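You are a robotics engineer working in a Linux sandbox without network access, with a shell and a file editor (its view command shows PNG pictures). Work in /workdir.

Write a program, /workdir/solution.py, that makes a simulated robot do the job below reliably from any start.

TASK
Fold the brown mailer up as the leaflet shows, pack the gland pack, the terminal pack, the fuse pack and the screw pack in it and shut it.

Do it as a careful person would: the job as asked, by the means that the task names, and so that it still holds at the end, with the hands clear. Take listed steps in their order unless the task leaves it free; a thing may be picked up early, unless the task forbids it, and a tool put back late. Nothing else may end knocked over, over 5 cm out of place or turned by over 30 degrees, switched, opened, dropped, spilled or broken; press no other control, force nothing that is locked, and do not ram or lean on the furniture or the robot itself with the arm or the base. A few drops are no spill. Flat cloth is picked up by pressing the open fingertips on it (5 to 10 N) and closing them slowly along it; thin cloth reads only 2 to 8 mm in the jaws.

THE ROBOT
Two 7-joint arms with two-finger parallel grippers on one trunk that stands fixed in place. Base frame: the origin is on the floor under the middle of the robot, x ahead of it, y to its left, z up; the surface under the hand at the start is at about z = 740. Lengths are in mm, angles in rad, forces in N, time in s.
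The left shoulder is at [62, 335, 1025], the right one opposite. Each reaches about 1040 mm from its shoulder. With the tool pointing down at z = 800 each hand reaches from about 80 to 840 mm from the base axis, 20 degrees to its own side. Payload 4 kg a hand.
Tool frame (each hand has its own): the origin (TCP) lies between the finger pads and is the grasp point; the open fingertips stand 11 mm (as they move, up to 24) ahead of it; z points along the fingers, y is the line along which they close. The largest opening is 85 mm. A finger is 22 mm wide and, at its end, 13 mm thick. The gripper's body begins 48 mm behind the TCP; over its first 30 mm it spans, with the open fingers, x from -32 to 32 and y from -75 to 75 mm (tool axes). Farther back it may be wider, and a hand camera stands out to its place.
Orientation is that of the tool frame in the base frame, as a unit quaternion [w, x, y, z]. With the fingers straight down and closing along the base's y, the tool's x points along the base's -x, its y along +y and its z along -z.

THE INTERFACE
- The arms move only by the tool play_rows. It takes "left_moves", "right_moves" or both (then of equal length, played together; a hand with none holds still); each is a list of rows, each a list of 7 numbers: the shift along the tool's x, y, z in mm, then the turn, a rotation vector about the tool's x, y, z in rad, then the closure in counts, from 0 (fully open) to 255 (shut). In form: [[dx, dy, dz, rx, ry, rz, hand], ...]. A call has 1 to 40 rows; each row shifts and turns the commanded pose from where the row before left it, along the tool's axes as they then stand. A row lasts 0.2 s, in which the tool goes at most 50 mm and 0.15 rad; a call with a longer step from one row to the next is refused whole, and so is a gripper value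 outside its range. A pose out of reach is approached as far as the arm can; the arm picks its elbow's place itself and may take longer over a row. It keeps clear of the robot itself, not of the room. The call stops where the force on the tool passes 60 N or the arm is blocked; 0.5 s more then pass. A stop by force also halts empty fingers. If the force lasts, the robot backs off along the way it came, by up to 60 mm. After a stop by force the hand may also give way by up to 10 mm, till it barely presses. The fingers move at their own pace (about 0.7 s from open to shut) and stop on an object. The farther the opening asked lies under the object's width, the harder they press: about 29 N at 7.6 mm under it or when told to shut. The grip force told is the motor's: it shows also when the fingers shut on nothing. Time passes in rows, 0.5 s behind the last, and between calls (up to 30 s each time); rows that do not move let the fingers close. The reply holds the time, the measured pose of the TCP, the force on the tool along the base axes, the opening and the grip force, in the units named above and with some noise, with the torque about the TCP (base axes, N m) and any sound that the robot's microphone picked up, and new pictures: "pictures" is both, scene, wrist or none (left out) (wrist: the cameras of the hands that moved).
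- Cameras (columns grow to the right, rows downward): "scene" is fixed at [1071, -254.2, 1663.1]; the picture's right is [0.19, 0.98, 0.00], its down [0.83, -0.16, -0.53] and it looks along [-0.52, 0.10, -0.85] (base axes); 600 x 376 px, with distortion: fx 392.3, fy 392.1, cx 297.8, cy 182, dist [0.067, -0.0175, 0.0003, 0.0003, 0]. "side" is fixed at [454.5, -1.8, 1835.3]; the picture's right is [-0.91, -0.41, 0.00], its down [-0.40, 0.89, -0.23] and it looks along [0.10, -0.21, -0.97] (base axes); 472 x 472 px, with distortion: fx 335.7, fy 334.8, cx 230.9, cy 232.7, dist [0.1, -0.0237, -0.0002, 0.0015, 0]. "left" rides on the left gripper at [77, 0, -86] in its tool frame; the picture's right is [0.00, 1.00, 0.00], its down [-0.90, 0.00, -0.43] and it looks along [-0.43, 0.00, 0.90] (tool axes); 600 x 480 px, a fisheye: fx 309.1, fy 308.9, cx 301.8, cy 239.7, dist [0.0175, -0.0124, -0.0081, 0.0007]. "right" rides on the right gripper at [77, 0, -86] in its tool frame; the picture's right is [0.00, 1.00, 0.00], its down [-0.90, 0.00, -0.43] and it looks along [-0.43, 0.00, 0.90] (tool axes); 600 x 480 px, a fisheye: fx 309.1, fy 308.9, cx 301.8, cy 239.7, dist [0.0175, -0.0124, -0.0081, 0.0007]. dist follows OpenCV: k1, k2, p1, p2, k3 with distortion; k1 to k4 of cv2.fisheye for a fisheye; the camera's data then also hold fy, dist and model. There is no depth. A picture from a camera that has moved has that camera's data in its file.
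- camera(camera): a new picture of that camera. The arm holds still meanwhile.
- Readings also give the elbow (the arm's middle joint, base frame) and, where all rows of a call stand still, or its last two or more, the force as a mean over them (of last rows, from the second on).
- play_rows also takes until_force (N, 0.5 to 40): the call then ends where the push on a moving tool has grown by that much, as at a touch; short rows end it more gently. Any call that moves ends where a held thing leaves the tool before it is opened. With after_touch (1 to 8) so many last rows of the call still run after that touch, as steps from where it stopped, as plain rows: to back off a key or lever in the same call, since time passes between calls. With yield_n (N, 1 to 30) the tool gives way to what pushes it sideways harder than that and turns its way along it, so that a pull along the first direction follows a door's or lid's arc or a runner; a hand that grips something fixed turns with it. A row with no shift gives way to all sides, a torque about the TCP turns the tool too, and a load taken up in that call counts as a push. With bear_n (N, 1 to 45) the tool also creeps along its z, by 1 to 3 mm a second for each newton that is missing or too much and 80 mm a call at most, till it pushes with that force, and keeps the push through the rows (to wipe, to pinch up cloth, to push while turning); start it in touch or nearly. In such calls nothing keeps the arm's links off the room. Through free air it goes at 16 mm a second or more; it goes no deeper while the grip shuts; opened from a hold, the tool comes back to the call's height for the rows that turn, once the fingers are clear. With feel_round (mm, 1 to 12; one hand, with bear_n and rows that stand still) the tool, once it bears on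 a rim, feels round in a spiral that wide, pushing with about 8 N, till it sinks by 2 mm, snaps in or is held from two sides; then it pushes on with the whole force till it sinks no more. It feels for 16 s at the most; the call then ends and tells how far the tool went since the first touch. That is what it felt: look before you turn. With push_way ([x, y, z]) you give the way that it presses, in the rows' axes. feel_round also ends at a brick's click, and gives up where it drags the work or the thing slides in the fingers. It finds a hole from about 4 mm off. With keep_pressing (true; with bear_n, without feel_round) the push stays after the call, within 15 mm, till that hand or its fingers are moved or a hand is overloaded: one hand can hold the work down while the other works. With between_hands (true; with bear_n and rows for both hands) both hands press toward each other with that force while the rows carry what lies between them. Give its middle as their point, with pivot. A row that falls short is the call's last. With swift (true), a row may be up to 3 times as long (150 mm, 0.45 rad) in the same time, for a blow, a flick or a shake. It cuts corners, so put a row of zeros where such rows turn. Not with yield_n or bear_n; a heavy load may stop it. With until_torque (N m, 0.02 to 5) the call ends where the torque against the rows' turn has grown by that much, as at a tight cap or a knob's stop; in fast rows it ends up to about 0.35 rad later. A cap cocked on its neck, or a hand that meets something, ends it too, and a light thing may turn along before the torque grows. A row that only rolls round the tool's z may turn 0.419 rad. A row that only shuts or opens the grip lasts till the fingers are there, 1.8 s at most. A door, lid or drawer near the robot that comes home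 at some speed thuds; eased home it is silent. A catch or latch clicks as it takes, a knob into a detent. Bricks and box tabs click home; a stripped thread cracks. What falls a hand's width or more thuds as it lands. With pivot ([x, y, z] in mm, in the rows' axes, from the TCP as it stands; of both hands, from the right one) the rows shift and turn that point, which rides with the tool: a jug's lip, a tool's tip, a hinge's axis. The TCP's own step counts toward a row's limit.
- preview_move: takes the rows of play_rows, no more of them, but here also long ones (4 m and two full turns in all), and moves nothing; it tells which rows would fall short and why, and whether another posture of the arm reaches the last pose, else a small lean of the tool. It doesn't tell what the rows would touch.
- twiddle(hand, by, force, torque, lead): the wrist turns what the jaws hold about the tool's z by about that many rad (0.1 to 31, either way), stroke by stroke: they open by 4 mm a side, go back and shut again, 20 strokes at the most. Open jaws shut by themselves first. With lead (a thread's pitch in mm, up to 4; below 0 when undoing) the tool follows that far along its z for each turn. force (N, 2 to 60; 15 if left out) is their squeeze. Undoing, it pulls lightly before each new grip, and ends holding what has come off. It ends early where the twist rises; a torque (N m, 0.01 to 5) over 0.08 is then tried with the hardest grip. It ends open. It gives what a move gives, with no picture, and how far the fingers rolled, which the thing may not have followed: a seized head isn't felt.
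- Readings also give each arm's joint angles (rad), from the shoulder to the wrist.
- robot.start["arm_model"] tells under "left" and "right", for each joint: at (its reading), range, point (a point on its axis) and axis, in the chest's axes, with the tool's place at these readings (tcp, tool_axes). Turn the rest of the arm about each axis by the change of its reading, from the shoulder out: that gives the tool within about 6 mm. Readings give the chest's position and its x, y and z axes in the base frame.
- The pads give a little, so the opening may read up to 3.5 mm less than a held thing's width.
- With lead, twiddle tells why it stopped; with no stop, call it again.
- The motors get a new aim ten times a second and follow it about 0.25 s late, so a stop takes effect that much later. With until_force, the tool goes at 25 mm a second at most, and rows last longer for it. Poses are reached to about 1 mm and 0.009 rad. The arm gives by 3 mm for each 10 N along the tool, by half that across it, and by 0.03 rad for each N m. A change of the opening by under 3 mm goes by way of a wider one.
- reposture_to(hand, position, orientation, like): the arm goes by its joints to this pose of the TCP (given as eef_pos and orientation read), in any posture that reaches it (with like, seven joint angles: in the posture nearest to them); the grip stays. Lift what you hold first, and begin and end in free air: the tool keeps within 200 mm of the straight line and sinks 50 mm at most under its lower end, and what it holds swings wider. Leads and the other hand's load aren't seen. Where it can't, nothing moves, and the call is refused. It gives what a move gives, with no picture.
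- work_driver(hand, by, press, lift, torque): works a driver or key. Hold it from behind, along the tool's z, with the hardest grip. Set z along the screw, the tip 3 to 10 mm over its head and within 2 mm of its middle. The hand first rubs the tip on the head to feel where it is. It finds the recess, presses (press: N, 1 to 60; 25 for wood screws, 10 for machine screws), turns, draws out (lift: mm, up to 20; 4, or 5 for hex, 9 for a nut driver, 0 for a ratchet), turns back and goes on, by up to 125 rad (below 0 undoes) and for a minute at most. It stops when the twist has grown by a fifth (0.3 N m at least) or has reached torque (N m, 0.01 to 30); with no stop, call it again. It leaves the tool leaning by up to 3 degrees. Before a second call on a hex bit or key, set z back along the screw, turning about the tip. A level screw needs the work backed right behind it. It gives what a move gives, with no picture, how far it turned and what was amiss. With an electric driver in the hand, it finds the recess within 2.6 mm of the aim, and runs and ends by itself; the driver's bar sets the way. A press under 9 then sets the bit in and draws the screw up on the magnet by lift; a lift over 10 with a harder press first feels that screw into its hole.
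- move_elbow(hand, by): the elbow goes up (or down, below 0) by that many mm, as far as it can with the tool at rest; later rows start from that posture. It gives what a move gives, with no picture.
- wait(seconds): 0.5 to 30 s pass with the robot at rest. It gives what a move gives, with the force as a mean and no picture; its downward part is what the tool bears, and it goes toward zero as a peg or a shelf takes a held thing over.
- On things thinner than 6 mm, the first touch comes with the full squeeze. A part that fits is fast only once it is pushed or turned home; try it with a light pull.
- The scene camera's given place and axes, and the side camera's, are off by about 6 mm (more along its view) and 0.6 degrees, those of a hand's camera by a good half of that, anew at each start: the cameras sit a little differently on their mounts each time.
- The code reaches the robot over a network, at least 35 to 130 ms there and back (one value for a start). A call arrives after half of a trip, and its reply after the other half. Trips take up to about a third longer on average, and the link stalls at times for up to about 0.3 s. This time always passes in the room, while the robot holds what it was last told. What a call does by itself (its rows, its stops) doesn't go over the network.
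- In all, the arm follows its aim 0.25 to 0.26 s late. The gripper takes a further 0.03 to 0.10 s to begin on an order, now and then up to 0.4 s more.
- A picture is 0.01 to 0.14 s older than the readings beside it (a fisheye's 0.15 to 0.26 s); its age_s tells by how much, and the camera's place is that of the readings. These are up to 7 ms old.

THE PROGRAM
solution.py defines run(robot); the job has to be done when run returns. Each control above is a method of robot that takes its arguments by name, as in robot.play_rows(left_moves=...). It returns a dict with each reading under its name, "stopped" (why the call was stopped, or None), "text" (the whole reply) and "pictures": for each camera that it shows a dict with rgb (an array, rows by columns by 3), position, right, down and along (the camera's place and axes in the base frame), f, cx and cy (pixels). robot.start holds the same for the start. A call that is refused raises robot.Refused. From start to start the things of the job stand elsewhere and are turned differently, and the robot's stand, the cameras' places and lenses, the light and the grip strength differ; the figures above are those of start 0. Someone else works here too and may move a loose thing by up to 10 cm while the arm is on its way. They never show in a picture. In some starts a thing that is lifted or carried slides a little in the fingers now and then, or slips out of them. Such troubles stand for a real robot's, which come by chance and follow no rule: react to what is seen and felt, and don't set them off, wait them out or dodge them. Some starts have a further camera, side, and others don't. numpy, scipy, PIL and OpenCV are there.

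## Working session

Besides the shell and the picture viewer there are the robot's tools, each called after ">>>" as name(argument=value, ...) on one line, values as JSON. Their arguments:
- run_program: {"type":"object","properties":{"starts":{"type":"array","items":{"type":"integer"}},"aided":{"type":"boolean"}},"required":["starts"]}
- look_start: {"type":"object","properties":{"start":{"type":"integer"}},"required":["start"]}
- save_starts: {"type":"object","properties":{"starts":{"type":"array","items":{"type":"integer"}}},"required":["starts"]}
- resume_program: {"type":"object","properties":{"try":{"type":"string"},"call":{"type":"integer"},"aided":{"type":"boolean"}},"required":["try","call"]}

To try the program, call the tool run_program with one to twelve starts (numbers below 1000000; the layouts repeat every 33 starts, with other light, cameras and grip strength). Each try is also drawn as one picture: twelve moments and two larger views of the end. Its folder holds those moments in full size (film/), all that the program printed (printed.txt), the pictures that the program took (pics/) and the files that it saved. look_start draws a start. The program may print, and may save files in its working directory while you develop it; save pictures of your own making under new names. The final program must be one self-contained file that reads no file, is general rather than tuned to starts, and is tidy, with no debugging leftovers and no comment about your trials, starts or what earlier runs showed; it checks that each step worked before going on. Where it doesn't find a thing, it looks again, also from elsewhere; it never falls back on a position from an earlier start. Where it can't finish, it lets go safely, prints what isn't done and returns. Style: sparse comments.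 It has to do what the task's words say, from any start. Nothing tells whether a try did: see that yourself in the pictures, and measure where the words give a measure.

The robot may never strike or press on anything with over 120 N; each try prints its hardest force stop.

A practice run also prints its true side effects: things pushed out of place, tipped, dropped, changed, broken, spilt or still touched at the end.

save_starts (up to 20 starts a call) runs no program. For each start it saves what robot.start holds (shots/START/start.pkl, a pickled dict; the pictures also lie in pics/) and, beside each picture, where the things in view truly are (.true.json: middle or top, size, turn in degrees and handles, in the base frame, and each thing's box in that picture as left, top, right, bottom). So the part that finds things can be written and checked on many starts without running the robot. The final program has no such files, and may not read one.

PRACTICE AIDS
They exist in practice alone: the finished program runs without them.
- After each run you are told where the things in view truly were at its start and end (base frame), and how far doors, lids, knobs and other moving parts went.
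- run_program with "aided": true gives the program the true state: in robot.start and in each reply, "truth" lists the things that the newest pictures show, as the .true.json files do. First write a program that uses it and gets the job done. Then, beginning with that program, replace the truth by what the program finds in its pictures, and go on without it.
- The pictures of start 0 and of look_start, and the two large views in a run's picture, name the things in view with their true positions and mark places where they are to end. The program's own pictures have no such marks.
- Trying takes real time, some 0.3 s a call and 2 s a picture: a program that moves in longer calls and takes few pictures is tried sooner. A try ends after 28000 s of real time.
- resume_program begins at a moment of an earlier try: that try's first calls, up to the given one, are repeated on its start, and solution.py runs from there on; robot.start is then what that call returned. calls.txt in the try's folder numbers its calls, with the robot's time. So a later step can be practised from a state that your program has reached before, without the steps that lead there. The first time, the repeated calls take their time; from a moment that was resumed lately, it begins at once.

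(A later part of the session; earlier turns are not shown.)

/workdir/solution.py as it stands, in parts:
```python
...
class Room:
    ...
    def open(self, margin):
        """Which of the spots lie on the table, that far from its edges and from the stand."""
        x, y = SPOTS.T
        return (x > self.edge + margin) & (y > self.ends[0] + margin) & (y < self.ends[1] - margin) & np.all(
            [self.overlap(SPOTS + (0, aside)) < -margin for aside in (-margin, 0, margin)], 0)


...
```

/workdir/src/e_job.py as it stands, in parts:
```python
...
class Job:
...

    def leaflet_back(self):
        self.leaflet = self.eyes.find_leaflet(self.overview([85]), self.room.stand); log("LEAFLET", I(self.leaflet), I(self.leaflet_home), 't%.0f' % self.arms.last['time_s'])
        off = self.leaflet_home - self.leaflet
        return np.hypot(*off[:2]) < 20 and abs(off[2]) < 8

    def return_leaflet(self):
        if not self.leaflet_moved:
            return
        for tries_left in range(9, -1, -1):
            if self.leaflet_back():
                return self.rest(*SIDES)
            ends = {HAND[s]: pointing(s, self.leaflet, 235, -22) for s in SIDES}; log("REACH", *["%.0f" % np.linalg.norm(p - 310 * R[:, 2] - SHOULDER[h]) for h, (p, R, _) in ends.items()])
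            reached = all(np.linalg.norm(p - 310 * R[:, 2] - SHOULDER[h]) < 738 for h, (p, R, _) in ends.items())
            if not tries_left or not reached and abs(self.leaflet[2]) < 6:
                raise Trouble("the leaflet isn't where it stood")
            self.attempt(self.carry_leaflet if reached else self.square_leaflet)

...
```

View /workdir/v/a.png

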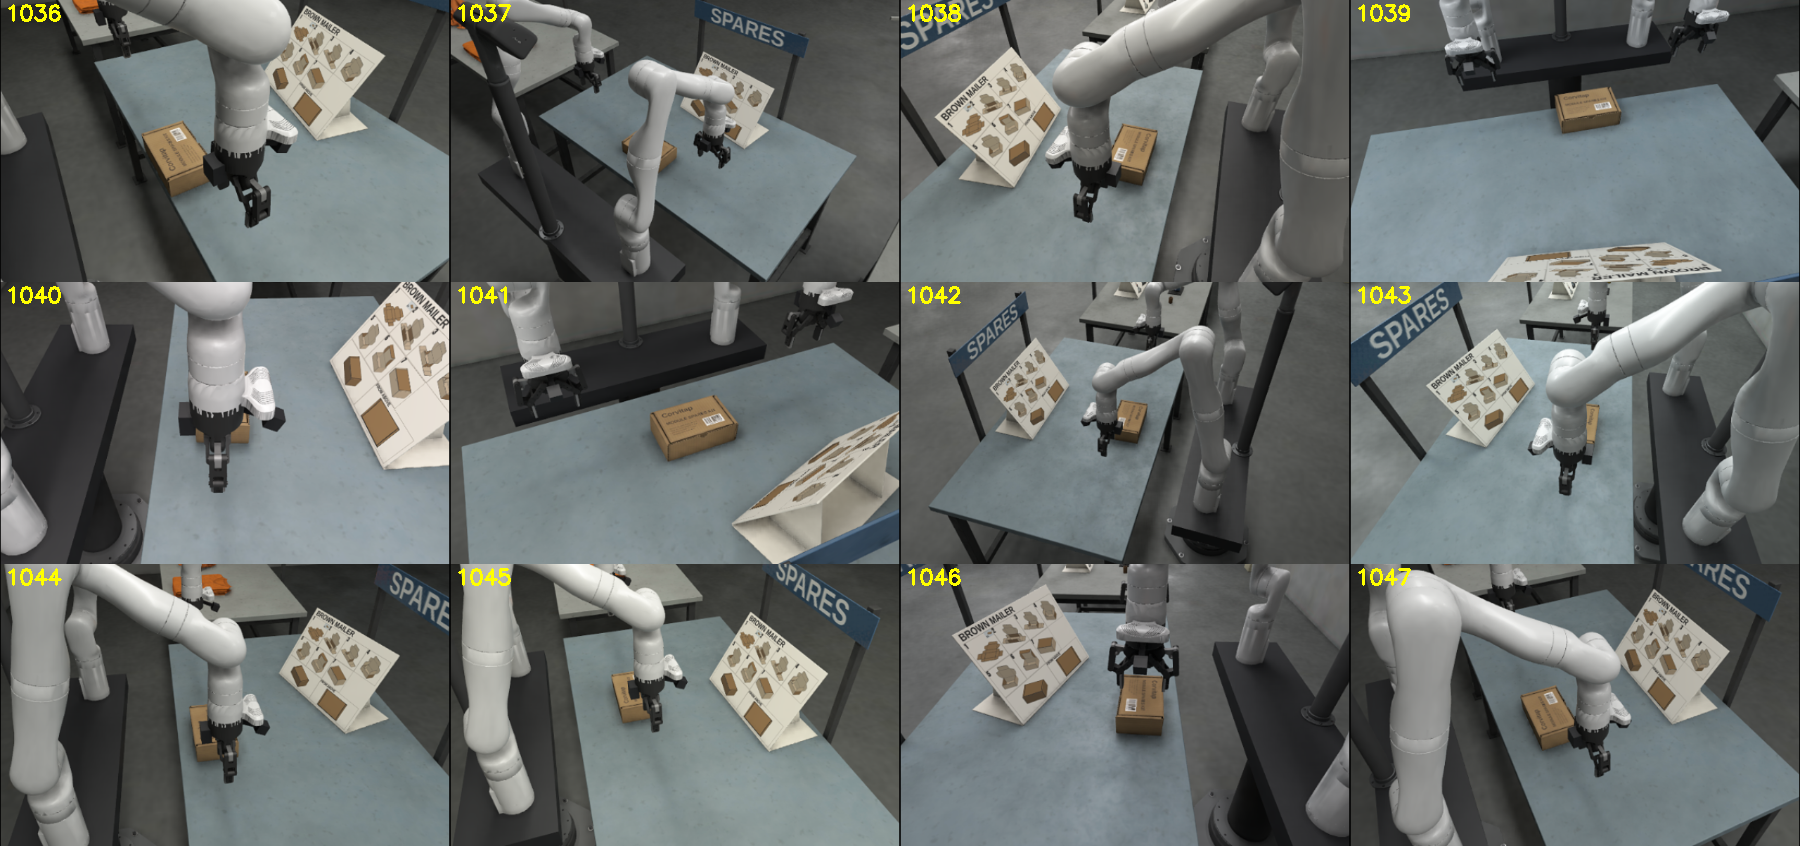

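View /workdir/v/b.png

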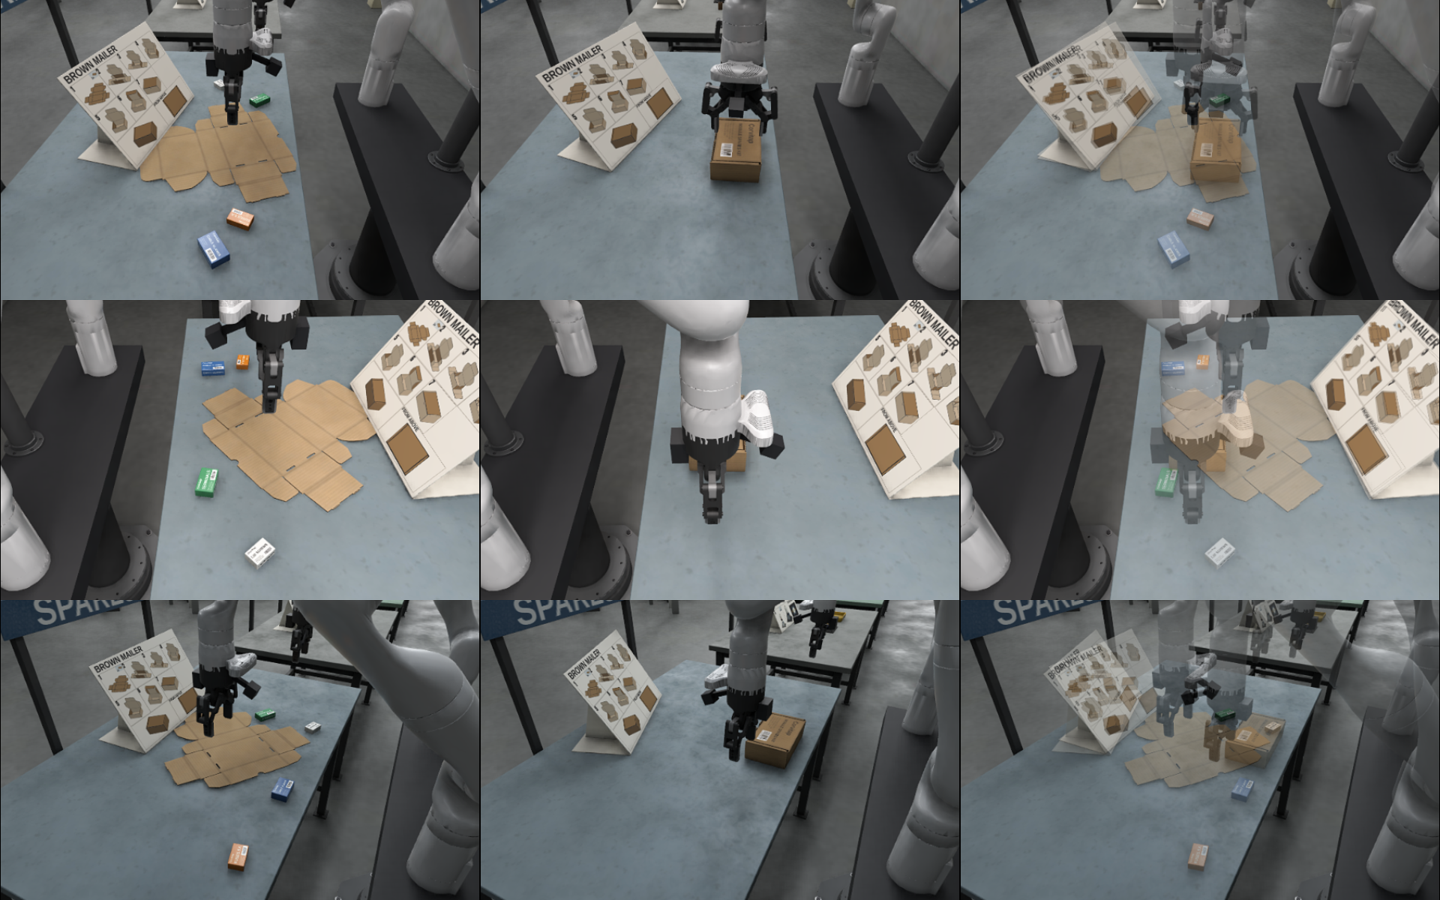

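```bash
cd /workdir && cp -r src src_102 && python3 - <<'E'
p='src/e_job.py'; s=open(p).read()
for old,new in (("def leaflet_back(self):","def leaflet_back(self, slack):"),
 ("return np.hypot(*off[:2]) < 20 and abs(off[2]) < 8","return np.hypot(*off[:2]) < slack and abs(off[2]) < 0.4 * slack"),
 ("for tries_left in range(9, -1, -1):\n            if self.leaflet_back():","for tries_left in range(13, -1, -1):\n            if self.leaflet_back(20 if tries_left else 40):")):
    assert s.count(old)==1; s=s.replace(old,new)
open(p,'w').write(s)
E
python3 mkfinal.py && cp solution.py final_105.py && diff final_102.py solution.py; python3 -c "import solution" && echo ok; grep -nE "print\(|open\(|log\(|show\(|report|pickle|#" solution.py
```

```text
1457 lines
1413c1413
<     def leaflet_back(self):
---
>     def leaflet_back(self, slack):
1416c1416
<         return np.hypot(*off[:2]) < 20 and abs(off[2]) < 8
---
>         return np.hypot(*off[:2]) < slack and abs(off[2]) < 0.4 * slack
1421,1422c1421,1422
<         for tries_left in range(9, -1, -1):
<             if self.leaflet_back():
---
>         for tries_left in range(13, -1, -1):
>             if self.leaflet_back(20 if tries_left else 40):
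ok
230:        red, green, blue = cv2.split(np.log(rgb / eyes.table[camera]))
350:    def open(self, margin):
1012:        allowed = self.room.open(15)
1066:            allowed = self.room.open(0) & (cdist(SPOTS, [aim])[:, 0] < 150) & (cdist(SPOTS, self.others(pack)).min(1) > 36)
1111:        spots = SPOTS[self.room.open(60) & (cdist(SPOTS, others).min(1) > 115) & (cdist(SPOTS, [SHOULDER[hand][:2]])[:, 0] < 675)]
1452:            print(f"Stopped: {trouble}. Not done: {', '.join(name for name, _ in steps[i:])}.")
1456:    print("The mailer is folded, packed and shut.")
```

>>> run_program(starts=[1057,1058,1059,1060,1061,1062,1063,1064,1065,1066,1067,1068])

```text
start 1057: the program ran to its end; ended at 628 s after 345 calls; force stops 1, the hardest at 60 N; side effects: none; picture: runs/105_start1057/film.png
truly, at the start (base frame, mm): brown mailer middle [579.0, -134.0, 742.0], turned 13.0 degrees; gland pack middle [462.0, 239.0, 751.0], turned 145.0 degrees; brown mailer inside top [578.0, -130.0, 743.0], turned 13.0 degrees; terminal pack middle [451.0, -379.0, 750.0], turned -73.0 degrees; fuse pack middle [423.0, 353.0, 749.0], turned -137.0 degrees; screw pack middle [493.0, -502.0, 749.0], turned 114.0 degrees; brown mailer tuck flap middle [515.0, 138.0, 741.0], turned to 0.0 degrees (shut 90.0, open 0.0); brown mailer left lid wing middle [423.0, 25.0, 742.0], turned to 0.1 degrees (shut 90.0, open 0.0); brown mailer lid middle [536.0, 50.0, 741.0], turned to 0.0 degrees (shut 90.0, open 0.0); brown mailer left front ear middle [476.0, -255.0, 742.0], turned to -0.2 degrees (shut 90.0, open 0.0); brown mailer left back ear middle [432.0, -72.0, 742.0], turned to 0.1 degrees (shut 90.0, open 0.0); brown mailer back wall middle [557.0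, -41.0, 742.0], turned to 0.2 degrees (shut 90.0, open 0.0); brown mailer right lid wing middle [648.0, 78.0, 742.0], turned to 0.2 degrees (shut 90.0, open 0.0); brown mailer front wall middle [601.0, -227.0, 742.0], turned to -0.3 degrees (shut 90.0, open 0.0); brown mailer left wall top middle [414.0, -173.0, 742.0], turned to 0.1 degrees (shut 90.0, open 0.0); brown mailer left inner wall middle [380.0, -181.0, 742.0], turned to 0.1 degrees (shut 90.0, open 0.0)
truly, at the end (base frame, mm): brown mailer middle [658.0, -114.0, 742.0], turned -2.0 degrees; gland pack middle [462.0, 239.0, 751.0], turned 145.0 degrees; brown mailer inside top [658.0, -110.0, 744.0], turned -2.0 degrees; terminal pack middle [451.0, -379.0, 750.0], turned -73.0 degrees; fuse pack middle [423.0, 353.0, 749.0], turned -137.0 degrees; screw pack middle [493.0, -502.0, 749.0], turned 114.0 degrees; brown mailer left lid wing middle [549.0, 81.0, 742.0], turned to 0.4 degrees (shut 90.0, open 0.0); brown mailer left front ear middle [526.0, -204.0, 743.0], turned to 0.4 degrees (shut 90.0, open 0.0); brown mailer front wall middle [654.0, -209.0, 743.0], turned to -0.1 degrees (shut 90.0, open 0.0); brown mailer lid middle [664.0, 76.0, 741.0], turned to -0.0 degrees (shut 90.0, open 0.0); brown mailer tuck flap middle [667.0, 166.0, 742.0], turned to 0.1 degrees (shut 90.0, open 0.0); brown mailer left back ear middle [532.0, -15.0, 742.0], turned to 0.3 degrees (shut 90.0, open 0.0); brown mailer back wall middle [661.0, -18.0, 742.0], turned to 0.5 degrees (shut 90.0, open 0.0); brown mailer left outer wall middle [523.0, -109.0, 742.0], turned to -0.0 degrees (shut 90.0, open 0.0); brown mailer left wall top middle [488.0, -108.0, 742.0], turned to 0.7 degrees (shut 90.0, open 0.0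); brown mailer left inner wall middle [454.0, -107.0, 743.0], turned to 0.5 degrees (shut 90.0, open 0.0)
truly, parts that move: brown mailer tuck flap turns from 90 (shut) to 0 (open) degrees: 0 at the start, 0 to 0.2 on the way, 0.1 at the end; brown mailer left lid wing turns from 90 (shut) to 0 (open) degrees: 0.1 at the start, -0.1 to 1 on the way, 0.4 at the end; brown mailer lid turns from 90 (shut) to 0 (open) degrees: 0 at the start, -0.2 to 0.7 on the way, -0 at the end; brown mailer left front ear turns from 90 (shut) to 0 (open) degrees: -0.2 at the start, -0.4 to 2 on the way, 0.4 at the end; brown mailer left back ear turns from 90 (shut) to 0 (open) degrees: 0.1 at the start, -0.5 to 1 on the way, 0.3 at the end; brown mailer back wall turns from 90 (shut) to 0 (open) degrees: 0.2 at the start, -0.2 to 1.1 on the way, 0.5 at the end; brown mailer right lid wing turns from 90 (shut) to 0 (open) degrees: 0.2 at the start, 0.2 to 0.6 on the way, 0.4 at the end; brown mailer front wall turns from 90 (shut) to 0 (open) degrees: -0.3 at the start, -0.5 to 0.1 on the way, -0.1 at the end
Stopped: the sheet is stuck fast under the leaflet. Not done: free the sheet, lay the sheet before the robot, raise the front wall, raise the back wall, fold the left ears in, fold the right ears in, lock the right side wall, lock the left side wall, put the packs in, fold the wings, shut the lid, leave the leaflet where it stood.

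start 1058: the program ran to its end; ended at 1082 s after 566 calls; force stops 0; side effects: kit leaflet on the floor; picture: runs/105_start1058/film.png
truly, at the start (base frame, mm): brown mailer middle [541.0, -36.0, 743.0], turned -50.0 degrees; gland pack middle [467.0, 319.0, 751.0], turned 54.0 degrees; brown mailer inside top [544.0, -34.0, 744.0], turned -50.0 degrees; terminal pack middle [358.0, -182.0, 750.0], turned 171.0 degrees; fuse pack middle [311.0, 215.0, 749.0], turned 128.0 degrees; screw pack middle [524.0, -334.0, 749.0], turned 159.0 degrees; brown mailer left back ear middle [530.0, 123.0, 742.0], turned to 1.0 degrees (shut 90.0, open 0.0); brown mailer left lid wing middle [612.0, 175.0, 743.0], turned to 0.7 degrees (shut 90.0, open 0.0); brown mailer left inner wall middle [409.0, 120.0, 742.0], turned to 0.0 degrees (shut 90.0, open 0.0); brown mailer left wall top middle [432.0, 93.0, 742.0], turned to 0.1 degrees (shut 90.0, open 0.0); brown mailer left outer wall middle [454.0, 67.0, 742.0], turned to 0.8 degrees (shut 90.0, open 0.0); brown mailer right front ear middle [552.0, -195.0, 745.0], turned to -0.2 degrees (shut 90.0, open 0.0); brown mailer back wall middle [614.0, 25.0, 743.0], turned to -0.1 degrees (shut 90.0, open 0.0); brown mailer lid middle [686.0, 86.0, 744.0], turned to 1.0 degrees (shut 90.0, open 0.0); brown mailer front wall middle [468.0, -98.0, 743.0], turned to 0.1 degrees (shut 90.0, open 0.0); brown mailer right outer wall middle [628.0, -139.0, 744.0], turned to -0.8 degrees (shut 90.0, open 0.0)
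truly, at the end (base frame, mm): brown mailer left wall top middle [468.0, -99.0, 804.0], turned to 93.1 degrees (shut 90.0, open 0.0); brown mailer right wall top middle [468.0, 101.0, 805.0], turned to 86.3 degrees (shut 90.0, open 0.0); brown mailer left lid wing middle [464.0, -92.0, 782.0], turned to 88.9 degrees (shut 90.0, open 0.0); brown mailer right lid wing middle [464.0, 93.0, 782.0], turned to 89.0 degrees (shut 90.0, open 0.0); brown mailer left outer wall middle [468.0, -103.0, 773.0], turned to 89.6 degrees (shut 90.0, open 0.0); brown mailer right outer wall middle [468.0, 104.0, 773.0], turned to 89.6 degrees (shut 90.0, open 0.0); brown mailer right inner wall middle [468.0, 97.0, 774.0], turned to 93.1 degrees (shut 90.0, open 0.0); brown mailer left inner wall middle [468.0, -96.0, 773.0], turned to 86.2 degrees (shut 90.0, open 0.0); brown mailer lid middle [463.0, 1.0, 805.0], turned to 92.6 degrees (shut 90.0, open 0.0); brown mailer tuck flap middle [527.0, 1.0, 778.0], turned to 86.7 degrees (shut 90.0, open 0.0); brown mailer front wall middle [531.0, 1.0, 773.0], turned to 90.8 degrees (shut 90.0, open 0.0); brown mailer back wall middle [402.0, 1.0, 773.0], turned to 86.7 degrees (shut 90.0, open 0.0)
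truly, parts that move: brown mailer left back ear turns from 90 (shut) to 0 (open) degrees: 1 at the start, -48.6 to 156.8 on the way, 90 at the end; brown mailer left lid wing turns from 90 (shut) to 0 (open) degrees: 0.7 at the start, -0.4 to 94.1 on the way, 88.9 at the end; brown mailer left inner wall turns from 90 (shut) to 0 (open) degrees: 0 at the start, 0 to 103.4 on the way, 86.2 at the end; brown mailer left wall top turns from 90 (shut) to 0 (open) degrees: 0.1 at the start, -0.4 to 98.5 on the way, 93.1 at the end; brown mailer left outer wall turns from 90 (shut) to 0 (open) degrees: 0.8 at the start, -0.1 to 90.5 on the way, 89.6 at the end; brown mailer right front ear turns from 90 (shut) to 0 (open) degrees: -0.2 at the start, -27.9 to 161 on the way, 89.6 at the end; brown mailer back wall turns from 90 (shut) to 0 (open) degrees: -0.1 at the start, -0.1 to 153.1 on the way, 86.7 at the end; brown mailer lid turns from 90 (shut) to 0 (open) degrees: 1 at the start, 0 to 92.6 on the way, 92.6 at the end
Stopped: the leaflet isn't where it stood. Not done: leave the leaflet where it stood.

start 1059: the program ran to its end; ended at 682 s after 390 calls; force stops 0; side effects: none; picture: runs/105_start1059/film.png
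truly, at the start (base frame, mm): brown mailer middle [646.0, 28.0, 741.0], turned 69.0 degrees; gland pack middle [510.0, 339.0, 751.0], turned -74.0 degrees; brown mailer inside top [643.0, 29.0, 743.0], turned 69.0 degrees; terminal pack middle [452.0, -148.0, 750.0], turned 82.0 degrees; fuse pack middle [432.0, 310.0, 749.0], turned -66.0 degrees; screw pack middle [481.0, -269.0, 749.0], turned 9.0 degrees; brown mailer left inner wall middle [572.0, -162.0, 741.0], turned to 0.0 degrees (shut 90.0, open 0.0); brown mailer left wall top middle [585.0, -130.0, 741.0], turned to 0.0 degrees (shut 90.0, open 0.0); brown mailer left outer wall middle [597.0, -98.0, 741.0], turned to 0.0 degrees (shut 90.0, open 0.0); brown mailer left back ear middle [512.0, -57.0, 741.0], turned to 0.0 degrees (shut 90.0, open 0.0); brown mailer tuck flap middle [386.0, 130.0, 741.0], turned to -0.0 degrees (shut 90.0, open 0.0); brown mailer right lid wing middle [511.0, 205.0, 741.0], turned to 0.0 degrees (shut 90.0, open 0.0); brown mailer left front ear middle [687.0, -126.0, 741.0], turned to -0.0 degrees (shut 90.0, open 0.0); brown mailer lid middle [470.0, 97.0, 741.0], turned to 0.0 degrees (shut 90.0, open 0.0); brown mailer left lid wing middle [427.0, -10.0, 741.0], turned to 0.0 degrees (shut 90.0, open 0.0); brown mailer right back ear middle [606.0, 182.0, 741.0], turned to 0.0 degrees (shut 90.0, open 0.0)
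truly, at the end (base frame, mm): brown mailer right wall top middle [468.0, 101.0, 804.0], turned to 92.1 degrees (shut 90.0, open 0.0); brown mailer left wall top middle [465.0, -100.0, 804.0], turned to 92.2 degrees (shut 90.0, open 0.0); brown mailer right outer wall middle [468.0, 104.0, 773.0], turned to 89.6 degrees (shut 90.0, open 0.0); brown mailer left outer wall middle [465.0, -103.0, 773.0], turned to 89.6 degrees (shut 90.0, open 0.0); brown mailer right lid wing middle [464.0, 93.0, 781.0], turned to 89.0 degrees (shut 90.0, open 0.0); brown mailer left lid wing middle [461.0, -92.0, 781.0], turned to 88.8 degrees (shut 90.0, open 0.0); brown mailer right inner wall middle [468.0, 97.0, 773.0], turned to 87.3 degrees (shut 90.0, open 0.0); brown mailer left inner wall middle [465.0, -96.0, 773.0], turned to 87.3 degrees (shut 90.0, open 0.0); brown mailer lid middle [461.0, 0.0, 804.0], turned to 93.4 degrees (shut 90.0, open 0.0); brown mailer back wall middle [401.0, 1.0, 773.0], turned to 86.8 degrees (shut 90.0, open 0.0); brown mailer tuck flap middle [525.0, -1.0, 776.0], turned to 86.0 degrees (shut 90.0, open 0.0); brown mailer front wall middle [530.0, -1.0, 773.0], turned to 91.2 degrees (shut 90.0, open 0.0)
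truly, parts that move: brown mailer left inner wall turns from 90 (shut) to 0 (open) degrees: 0 at the start, 0 to 109.6 on the way, 87.3 at the end; brown mailer left wall top turns from 90 (shut) to 0 (open) degrees: 0 at the start, -0.5 to 98.5 on the way, 92.2 at the end; brown mailer left outer wall turns from 90 (shut) to 0 (open) degrees: 0 at the start, -0.1 to 90.5 on the way, 89.6 at the end; brown mailer left back ear turns from 90 (shut) to 0 (open) degrees: 0 at the start, -30.4 to 158.1 on the way, 89.6 at the end; brown mailer tuck flap turns from 90 (shut) to 0 (open) degrees: -0 at the start, -0.1 to 131.9 on the way, 86 at the end; brown mailer right lid wing turns from 90 (shut) to 0 (open) degrees: 0 at the start, 0 to 93.4 on the way, 89 at the end; brown mailer left front ear turns from 90 (shut) to 0 (open) degrees: -0 at the start, -27.9 to 160.4 on the way, 89.5 at the end; brown mailer lid turns from 90 (shut) to 0 (open) degrees: 0 at the start, 0 to 93.4 on the way, 93.4 at the end
The mailer is folded, packed and shut.

start 1060: the program ran to its end; ended at 668 s after 369 calls; force stops 0; side effects: none; picture: runs/105_start1060/film.png
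truly, at the start (base frame, mm): brown mailer middle [447.0, -103.0, 741.0], turned -80.0 degrees; gland pack middle [641.0, 131.0, 751.0], turned -51.0 degrees; brown mailer inside top [451.0, -102.0, 743.0], turned -80.0 degrees; terminal pack middle [382.0, -388.0, 750.0], turned 152.0 degrees; fuse pack middle [430.0, 293.0, 749.0], turned -156.0 degrees; screw pack middle [456.0, -466.0, 749.0], turned 152.0 degrees; brown mailer left back ear middle [519.0, 40.0, 741.0], turned to 0.0 degrees (shut 90.0, open 0.0); brown mailer right inner wall middle [481.0, -304.0, 741.0], turned to 0.0 degrees (shut 90.0, open 0.0); brown mailer left inner wall middle [413.0, 99.0, 741.0], turned to 0.0 degrees (shut 90.0, open 0.0); brown mailer right wall top middle [475.0, -270.0, 741.0], turned to 0.0 degrees (shut 90.0, open 0.0); brown mailer left wall top middle [419.0, 65.0, 741.0], turned to 0.0 degrees (shut 90.0, open 0.0); brown mailer left lid wing middle [616.0, 43.0, 741.0], turned to 0.0 degrees (shut 90.0, open 0.0); brown mailer left outer wall middle [425.0, 30.0, 741.0], turned to 0.0 degrees (shut 90.0, open 0.0); brown mailer right outer wall middle [469.0, -236.0, 741.0], turned to 0.0 degrees (shut 90.0, open 0.0); brown mailer right back ear middle [561.0, -214.0, 741.0], turned to 0.0 degrees (shut 90.0, open 0.0); brown mailer right front ear middle [375.0, -245.0, 741.0], turned to -0.0 degrees (shut 90.0, open 0.0)
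truly, at the end (base frame, mm): brown mailer right wall top middle [473.0, 102.0, 804.0], turned to 92.3 degrees (shut 90.0, open 0.0); brown mailer left wall top middle [466.0, -99.0, 804.0], turned to 92.9 degrees (shut 90.0, open 0.0); brown mailer right outer wall middle [473.0, 105.0, 773.0], turned to 89.6 degrees (shut 90.0, open 0.0); brown mailer left outer wall middle [466.0, -102.0, 773.0], turned to 89.6 degrees (shut 90.0, open 0.0); brown mailer right lid wing middle [469.0, 94.0, 781.0], turned to 89.0 degrees (shut 90.0, open 0.0); brown mailer right inner wall middle [473.0, 98.0, 773.0], turned to 87.1 degrees (shut 90.0, open 0.0); brown mailer left lid wing middle [463.0, -91.0, 781.0], turned to 88.8 degrees (shut 90.0, open 0.0); brown mailer left inner wall middle [466.0, -95.0, 773.0], turned to 86.6 degrees (shut 90.0, open 0.0); brown mailer lid middle [464.0, 2.0, 804.0], turned to 93.5 degrees (shut 90.0, open 0.0); brown mailer back wall middle [404.0, 4.0, 773.0], turned to 86.8 degrees (shut 90.0, open 0.0); brown mailer tuck flap middle [528.0, 0.0, 776.0], turned to 85.9 degrees (shut 90.0, open 0.0); brown mailer front wall middle [533.0, -1.0, 773.0], turned to 91.2 degrees (shut 90.0, open 0.0)
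truly, parts that move: brown mailer left back ear turns from 90 (shut) to 0 (open) degrees: 0 at the start, -42.1 to 157.9 on the way, 89.6 at the end; brown mailer right inner wall turns from 90 (shut) to 0 (open) degrees: 0 at the start, -0.1 to 109.6 on the way, 87.1 at the end; brown mailer left inner wall turns from 90 (shut) to 0 (open) degrees: 0 at the start, 0 to 109.4 on the way, 86.6 at the end; brown mailer right wall top turns from 90 (shut) to 0 (open) degrees: 0 at the start, 0 to 98.5 on the way, 92.3 at the end; brown mailer left wall top turns from 90 (shut) to 0 (open) degrees: 0 at the start, -0.4 to 98.5 on the way, 92.9 at the end; brown mailer left lid wing turns from 90 (shut) to 0 (open) degrees: 0 at the start, 0 to 94.8 on the way, 88.8 at the end; brown mailer left outer wall turns from 90 (shut) to 0 (open) degrees: 0 at the start, 0 to 90.5 on the way, 89.6 at the end; brown mailer right outer wall turns from 90 (shut) to 0 (open) degrees: 0 at the start, 0 to 90.4 on the way, 89.6 at the end
The mailer is folded, packed and shut.

start 1061: the program ran to its end; ended at 707 s after 377 calls; force stops 0; side effects: none; picture: runs/105_start1061/film.png
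truly, at the start (base frame, mm): brown mailer middle [401.0, 80.0, 741.0], turned -132.0 degrees; gland pack middle [339.0, 385.0, 751.0], turned -131.0 degrees; brown mailer inside top [404.0, 78.0, 743.0], turned -132.0 degrees; terminal pack middle [413.0, -201.0, 750.0], turned -128.0 degrees; fuse pack middle [608.0, 316.0, 749.0], turned -156.0 degrees; screw pack middle [324.0, -257.0, 749.0], turned 115.0 degrees; brown mailer left front ear middle [417.0, 239.0, 741.0], turned to -0.0 degrees (shut 90.0, open 0.0); brown mailer right lid wing middle [467.0, -133.0, 741.0], turned to 0.0 degrees (shut 90.0, open 0.0); brown mailer left inner wall middle [537.0, 233.0, 741.0], turned to 0.0 degrees (shut 90.0, open 0.0); brown mailer left wall top middle [514.0, 207.0, 741.0], turned to 0.0 degrees (shut 90.0, open 0.0); brown mailer left outer wall middle [491.0, 181.0, 741.0], turned to 0.0 degrees (shut 90.0, open 0.0); brown mailer right back ear middle [386.0, -78.0, 741.0], turned to 0.0 degrees (shut 90.0, open 0.0); brown mailer lid middle [543.0, -46.0, 741.0], turned to -0.0 degrees (shut 90.0, open 0.0); brown mailer back wall middle [473.0, 17.0, 741.0], turned to -0.0 degrees (shut 90.0, open 0.0); brown mailer left back ear middle [557.0, 114.0, 741.0], turned to 0.0 degrees (shut 90.0, open 0.0); brown mailer right outer wall middle [312.0, -20.0, 741.0], turned to 0.0 degrees (shut 90.0, open 0.0)
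truly, at the end (base frame, mm): brown mailer right wall top middle [469.0, 101.0, 804.0], turned to 91.2 degrees (shut 90.0, open 0.0); brown mailer left wall top middle [464.0, -99.0, 804.0], turned to 91.4 degrees (shut 90.0, open 0.0); brown mailer right outer wall middle [469.0, 104.0, 773.0], turned to 89.6 degrees (shut 90.0, open 0.0); brown mailer left outer wall middle [464.0, -103.0, 773.0], turned to 89.6 degrees (shut 90.0, open 0.0); brown mailer right lid wing middle [465.0, 93.0, 780.0], turned to 89.0 degrees (shut 90.0, open 0.0); brown mailer right inner wall middle [469.0, 97.0, 773.0], turned to 88.1 degrees (shut 90.0, open 0.0); brown mailer left lid wing middle [461.0, -92.0, 780.0], turned to 88.8 degrees (shut 90.0, open 0.0); brown mailer left inner wall middle [464.0, -96.0, 773.0], turned to 88.2 degrees (shut 90.0, open 0.0); brown mailer right front ear middle [503.0, 100.0, 771.0], turned to 89.6 degrees (shut 90.0, open 0.0); brown mailer lid middle [462.0, 1.0, 804.0], turned to 93.4 degrees (shut 90.0, open 0.0); brown mailer back wall middle [401.0, 2.0, 773.0], turned to 87.1 degrees (shut 90.0, open 0.0); brown mailer tuck flap middle [526.0, -1.0, 775.0], turned to 86.0 degrees (shut 90.0, open 0.0); brown mailer front wall middle [530.0, -1.0, 773.0], turned to 91.1 degrees (shut 90.0, open 0.0)
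truly, parts that move: brown mailer left front ear turns from 90 (shut) to 0 (open) degrees: -0 at the start, -27.9 to 159.2 on the way, 90 at the end; brown mailer right lid wing turns from 90 (shut) to 0 (open) degrees: 0 at the start, -0.4 to 96 on the way, 89 at the end; brown mailer left inner wall turns from 90 (shut) to 0 (open) degrees: 0 at the start, 0 to 109.5 on the way, 88.2 at the end; brown mailer left wall top turns from 90 (shut) to 0 (open) degrees: 0 at the start, -0.4 to 98.5 on the way, 91.4 at the end; brown mailer left outer wall turns from 90 (shut) to 0 (open) degrees: 0 at the start, 0 to 90.5 on the way, 89.6 at the end; brown mailer right back ear turns from 90 (shut) to 0 (open) degrees: 0 at the start, -31.9 to 156.7 on the way, 89.5 at the end; brown mailer lid turns from 90 (shut) to 0 (open) degrees: -0 at the start, -0 to 93.4 on the way, 93.4 at the end; brown mailer back wall turns from 90 (shut) to 0 (open) degrees: -0 at the start, -0 to 148.9 on the way, 87.1 at the end
The mailer is folded, packed and shut.

start 1062: the program ran to its end; ended at 886 s after 476 calls; force stops 0; side effects: none; picture: runs/105_start1062/film.png
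truly, at the start (base frame, mm): brown mailer middle [613.0, 117.0, 743.0], turned -126.0 degrees; gland pack middle [426.0, 230.0, 751.0], turned -89.0 degrees; brown mailer inside top [616.0, 115.0, 744.0], turned -126.0 degrees; terminal pack middle [630.0, -135.0, 750.0], turned -121.0 degrees; fuse pack middle [439.0, 482.0, 749.0], turned -76.0 degrees; screw pack middle [445.0, -126.0, 749.0], turned 70.0 degrees; brown mailer left front ear middle [613.0, 277.0, 744.0], turned to -0.4 degrees (shut 90.0, open 0.0); brown mailer front wall middle [536.0, 173.0, 743.0], turned to 0.0 degrees (shut 90.0, open 0.0); brown mailer left outer wall middle [693.0, 226.0, 744.0], turned to -0.6 degrees (shut 90.0, open 0.0); brown mailer left wall top middle [713.0, 254.0, 744.0], turned to -0.3 degrees (shut 90.0, open 0.0); brown mailer left inner wall middle [733.0, 282.0, 744.0], turned to -0.2 degrees (shut 90.0, open 0.0); brown mailer right inner wall middle [492.0, -48.0, 742.0], turned to 0.1 degrees (shut 90.0, open 0.0); brown mailer right wall top middle [513.0, -20.0, 742.0], turned to 0.2 degrees (shut 90.0, open 0.0); brown mailer right outer wall middle [533.0, 8.0, 742.0], turned to 0.7 degrees (shut 90.0, open 0.0); brown mailer right front ear middle [461.0, 69.0, 742.0], turned to 0.9 degrees (shut 90.0, open 0.0); brown mailer right back ear middle [613.0, -42.0, 742.0], turned to 1.1 degrees (shut 90.0, open 0.0)
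truly, at the end (base frame, mm): brown mailer left wall top middle [472.0, -100.0, 804.0], turned to 92.2 degrees (shut 90.0, open 0.0); brown mailer right wall top middle [467.0, 101.0, 805.0], turned to 88.5 degrees (shut 90.0, open 0.0); brown mailer left lid wing middle [468.0, -92.0, 781.0], turned to 88.5 degrees (shut 90.0, open 0.0); brown mailer right lid wing middle [464.0, 93.0, 781.0], turned to 89.0 degrees (shut 90.0, open 0.0); brown mailer left outer wall middle [472.0, -103.0, 773.0], turned to 89.6 degrees (shut 90.0, open 0.0); brown mailer right outer wall middle [467.0, 104.0, 773.0], turned to 89.6 degrees (shut 90.0, open 0.0); brown mailer left inner wall middle [472.0, -96.0, 773.0], turned to 87.6 degrees (shut 90.0, open 0.0); brown mailer right inner wall middle [467.0, 97.0, 774.0], turned to 90.9 degrees (shut 90.0, open 0.0); brown mailer lid middle [465.0, 0.0, 804.0], turned to 93.3 degrees (shut 90.0, open 0.0); brown mailer tuck flap middle [529.0, 2.0, 776.0], turned to 86.0 degrees (shut 90.0, open 0.0); brown mailer back wall middle [404.0, -1.0, 773.0], turned to 86.6 degrees (shut 90.0, open 0.0); brown mailer front wall middle [533.0, 2.0, 773.0], turned to 91.2 degrees (shut 90.0, open 0.0)
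truly, parts that move: brown mailer left front ear turns from 90 (shut) to 0 (open) degrees: -0.4 at the start, -28 to 161.2 on the way, 89.5 at the end; brown mailer front wall turns from 90 (shut) to 0 (open) degrees: 0 at the start, 0 to 147.1 on the way, 91.2 at the end; brown mailer left outer wall turns from 90 (shut) to 0 (open) degrees: -0.6 at the start, -0.7 to 90.5 on the way, 89.6 at the end; brown mailer left wall top turns from 90 (shut) to 0 (open) degrees: -0.3 at the start, -0.5 to 98.6 on the way, 92.2 at the end; brown mailer left inner wall turns from 90 (shut) to 0 (open) degrees: -0.2 at the start, -0.2 to 108.3 on the way, 87.6 at the end; brown mailer right inner wall turns from 90 (shut) to 0 (open) degrees: 0.1 at the start, 0 to 108.8 on the way, 90.9 at the end; brown mailer right wall top turns from 90 (shut) to 0 (open) degrees: 0.2 at the start, -0.1 to 98.4 on the way, 88.5 at the end; brown mailer right outer wall turns from 90 (shut) to 0 (open) degrees: 0.7 at the start, -0.1 to 90.5 on the way, 89.6 at the end
Stopped: the leaflet isn't where it stood. Not done: leave the leaflet where it stood.

start 1063: the program ran to its end; ended at 725 s after 394 calls; force stops 0; side effects: none; picture: runs/105_start1063/film.png
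truly, at the start (base frame, mm): brown mailer middle [611.0, 54.0, 741.0], turned -167.0 degrees; gland pack middle [623.0, 310.0, 751.0], turned 133.0 degrees; brown mailer inside top [612.0, 50.0, 743.0], turned -167.0 degrees; terminal pack middle [722.0, -318.0, 750.0], turned -117.0 degrees; fuse pack middle [467.0, 366.0, 749.0], turned -96.0 degrees; screw pack middle [492.0, -277.0, 749.0], turned 134.0 degrees; brown mailer right lid wing middle [539.0, -157.0, 741.0], turned to 0.0 degrees (shut 90.0, open 0.0); brown mailer right back ear middle [506.0, -66.0, 741.0], turned to 0.0 degrees (shut 90.0, open 0.0); brown mailer lid middle [652.0, -131.0, 741.0], turned to 0.0 degrees (shut 90.0, open 0.0); brown mailer back wall middle [631.0, -39.0, 741.0], turned to -0.0 degrees (shut 90.0, open 0.0); brown mailer tuck flap middle [671.0, -219.0, 741.0], turned to -0.0 degrees (shut 90.0, open 0.0); brown mailer right outer wall middle [479.0, 25.0, 741.0], turned to -0.0 degrees (shut 90.0, open 0.0); brown mailer right wall top middle [445.0, 17.0, 741.0], turned to 0.0 degrees (shut 90.0, open 0.0); brown mailer right inner wall middle [411.0, 10.0, 741.0], turned to 0.0 degrees (shut 90.0, open 0.0); brown mailer right front ear middle [465.0, 118.0, 741.0], turned to -0.0 degrees (shut 90.0, open 0.0); brown mailer front wall middle [590.0, 147.0, 741.0], turned to 0.0 degrees (shut 90.0, open 0.0)
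truly, at the end (base frame, mm): brown mailer middle [471.0, 3.0, 741.0], turned 88.0 degrees; brown mailer right wall top middle [474.0, 103.0, 804.0], turned to 92.7 degrees (shut 90.0, open 0.0); brown mailer left wall top middle [467.0, -97.0, 805.0], turned to 90.2 degrees (shut 90.0, open 0.0); brown mailer right outer wall middle [475.0, 107.0, 773.0], turned to 89.6 degrees (shut 90.0, open 0.0); brown mailer left outer wall middle [467.0, -100.0, 773.0], turned to 89.6 degrees (shut 90.0, open 0.0); brown mailer right lid wing middle [471.0, 96.0, 781.0], turned to 89.0 degrees (shut 90.0, open 0.0); brown mailer right inner wall middle [474.0, 99.0, 773.0], turned to 86.7 degrees (shut 90.0, open 0.0); brown mailer left lid wing middle [463.0, -89.0, 781.0], turned to 88.8 degrees (shut 90.0, open 0.0); brown mailer left inner wall middle [467.0, -93.0, 773.0], turned to 89.4 degrees (shut 90.0, open 0.0); brown mailer right front ear middle [509.0, 102.0, 771.0], turned to 89.6 degrees (shut 90.0, open 0.0); brown mailer lid middle [466.0, 3.0, 805.0], turned to 93.0 degrees (shut 90.0, open 0.0); brown mailer back wall middle [405.0, 6.0, 773.0], turned to 86.8 degrees (shut 90.0, open 0.0); brown mailer tuck flap middle [530.0, 1.0, 777.0], turned to 86.4 degrees (shut 90.0, open 0.0); brown mailer front wall middle [534.0, 1.0, 773.0], turned to 91.2 degrees (shut 90.0, open 0.0)
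truly, parts that move: brown mailer right lid wing turns from 90 (shut) to 0 (open) degrees: 0 at the start, -0.2 to 94.9 on the way, 89 at the end; brown mailer right back ear turns from 90 (shut) to 0 (open) degrees: 0 at the start, -41.3 to 157.3 on the way, 89.5 at the end; brown mailer lid turns from 90 (shut) to 0 (open) degrees: 0 at the start, -0.7 to 93 on the way, 93 at the end; brown mailer back wall turns from 90 (shut) to 0 (open) degrees: -0 at the start, -0.3 to 151.1 on the way, 86.8 at the end; brown mailer tuck flap turns from 90 (shut) to 0 (open) degrees: -0 at the start, -0 to 133.1 on the way, 86.4 at the end; brown mailer right outer wall turns from 90 (shut) to 0 (open) degrees: -0 at the start, -0.1 to 90.5 on the way, 89.6 at the end; brown mailer right wall top turns from 90 (shut) to 0 (open) degrees: 0 at the start, 0 to 98.5 on the way, 92.7 at the end; brown mailer right inner wall turns from 90 (shut) to 0 (open) degrees: 0 at the start, -0.1 to 108.8 on the way, 86.7 at the end
The mailer is folded, packed and shut.

start 1064: the program ran to its end; ended at 695 s after 380 calls; force stops 0; side effects: none; picture: runs/105_start1064/film.png
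truly, at the start (base frame, mm): brown mailer middle [496.0, 71.0, 741.0], turned -30.0 degrees; gland pack middle [365.0, 359.0, 751.0], turned 35.0 degrees; brown mailer inside top [498.0, 75.0, 743.0], turned -30.0 degrees; terminal pack middle [297.0, -158.0, 750.0], turned -53.0 degrees; fuse pack middle [286.0, 269.0, 749.0], turned -122.0 degrees; screw pack middle [324.0, -265.0, 749.0], turned 94.0 degrees; brown mailer right front ear middle [560.0, -74.0, 741.0], turned to -0.0 degrees (shut 90.0, open 0.0); brown mailer front wall middle [448.0, -11.0, 741.0], turned to 0.0 degrees (shut 90.0, open 0.0); brown mailer right outer wall middle [613.0, 4.0, 741.0], turned to 0.0 degrees (shut 90.0, open 0.0); brown mailer right wall top middle [643.0, -13.0, 741.0], turned to 0.0 degrees (shut 90.0, open 0.0); brown mailer right inner wall middle [673.0, -30.0, 741.0], turned to 0.0 degrees (shut 90.0, open 0.0); brown mailer left lid wing middle [490.0, 294.0, 741.0], turned to 0.0 degrees (shut 90.0, open 0.0); brown mailer left back ear middle [431.0, 217.0, 741.0], turned to 0.0 degrees (shut 90.0, open 0.0); brown mailer lid middle [590.0, 236.0, 741.0], turned to 0.0 degrees (shut 90.0, open 0.0); brown mailer back wall middle [543.0, 154.0, 741.0], turned to -0.0 degrees (shut 90.0, open 0.0); brown mailer left outer wall middle [379.0, 138.0, 741.0], turned to 0.0 degrees (shut 90.0, open 0.0)
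truly, at the end (base frame, mm): brown mailer middle [469.0, 0.0, 741.0], turned 90.0 degrees; brown mailer left wall top middle [469.0, -100.0, 804.0], turned to 90.6 degrees (shut 90.0, open 0.0); brown mailer right wall top middle [469.0, 101.0, 804.0], turned to 92.5 degrees (shut 90.0, open 0.0); brown mailer left outer wall middle [469.0, -103.0, 773.0], turned to 89.6 degrees (shut 90.0, open 0.0); brown mailer right outer wall middle [469.0, 104.0, 773.0], turned to 89.6 degrees (shut 90.0, open 0.0); brown mailer left lid wing middle [465.0, -92.0, 781.0], turned to 88.5 degrees (shut 90.0, open 0.0); brown mailer right lid wing middle [465.0, 93.0, 781.0], turned to 88.9 degrees (shut 90.0, open 0.0); brown mailer left inner wall middle [469.0, -96.0, 773.0], turned to 89.3 degrees (shut 90.0, open 0.0); brown mailer right inner wall middle [469.0, 97.0, 773.0], turned to 86.9 degrees (shut 90.0, open 0.0); brown mailer right front ear middle [504.0, 101.0, 771.0], turned to 89.6 degrees (shut 90.0, open 0.0); brown mailer lid middle [464.0, 0.0, 805.0], turned to 93.3 degrees (shut 90.0, open 0.0); brown mailer back wall middle [403.0, 0.0, 773.0], turned to 86.3 degrees (shut 90.0, open 0.0); brown mailer tuck flap middle [528.0, 0.0, 777.0], turned to 86.0 degrees (shut 90.0, open 0.0); brown mailer front wall middle [533.0, 0.0, 773.0], turned to 91.2 degrees (shut 90.0, open 0.0)
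truly, parts that move: brown mailer right front ear turns from 90 (shut) to 0 (open) degrees: -0 at the start, -30.6 to 161.2 on the way, 89.6 at the end; brown mailer front wall turns from 90 (shut) to 0 (open) degrees: 0 at the start, 0 to 147.7 on the way, 91.2 at the end; brown mailer right outer wall turns from 90 (shut) to 0 (open) degrees: 0 at the start, 0 to 90.5 on the way, 89.6 at the end; brown mailer right wall top turns from 90 (shut) to 0 (open) degrees: 0 at the start, 0 to 98.4 on the way, 92.5 at the end; brown mailer right inner wall turns from 90 (shut) to 0 (open) degrees: 0 at the start, 0 to 109.8 on the way, 86.9 at the end; brown mailer left lid wing turns from 90 (shut) to 0 (open) degrees: 0 at the start, -0.2 to 94.3 on the way, 88.5 at the end; brown mailer left back ear turns from 90 (shut) to 0 (open) degrees: 0 at the start, -42.4 to 155.3 on the way, 90 at the end; brown mailer lid turns from 90 (shut) to 0 (open) degrees: 0 at the start, 0 to 93.4 on the way, 93.3 at the end
The mailer is folded, packed and shut.

start 1065: the program ran to its end; ended at 723 s after 407 calls; force stops 0; side effects: none; picture: runs/105_start1065/film.png
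truly, at the start (base frame, mm): brown mailer middle [628.0, -124.0, 741.0], turned 1.0 degrees; gland pack middle [591.0, 228.0, 751.0], turned -167.0 degrees; brown mailer inside top [628.0, -120.0, 743.0], turned 1.0 degrees; terminal pack middle [682.0, -316.0, 750.0], turned -59.0 degrees; fuse pack middle [401.0, 215.0, 749.0], turned -62.0 degrees; screw pack middle [423.0, -270.0, 749.0], turned 91.0 degrees; brown mailer left front ear middle [501.0, -220.0, 741.0], turned to -0.0 degrees (shut 90.0, open 0.0); brown mailer front wall middle [629.0, -220.0, 741.0], turned to 0.0 degrees (shut 90.0, open 0.0); brown mailer left lid wing middle [510.0, 65.0, 741.0], turned to 0.0 degrees (shut 90.0, open 0.0); brown mailer tuck flap middle [624.0, 155.0, 741.0], turned to -0.0 degrees (shut 90.0, open 0.0); brown mailer lid middle [625.0, 65.0, 741.0], turned to 0.0 degrees (shut 90.0, open 0.0); brown mailer left outer wall middle [493.0, -126.0, 741.0], turned to 0.0 degrees (shut 90.0, open 0.0); brown mailer left wall top middle [458.0, -127.0, 741.0], turned to 0.0 degrees (shut 90.0, open 0.0); brown mailer left back ear middle [498.0, -32.0, 741.0], turned to 0.0 degrees (shut 90.0, open 0.0); brown mailer left inner wall middle [424.0, -127.0, 741.0], turned to 0.0 degrees (shut 90.0, open 0.0); brown mailer back wall middle [627.0, -29.0, 741.0], turned to -0.0 degrees (shut 90.0, open 0.0)
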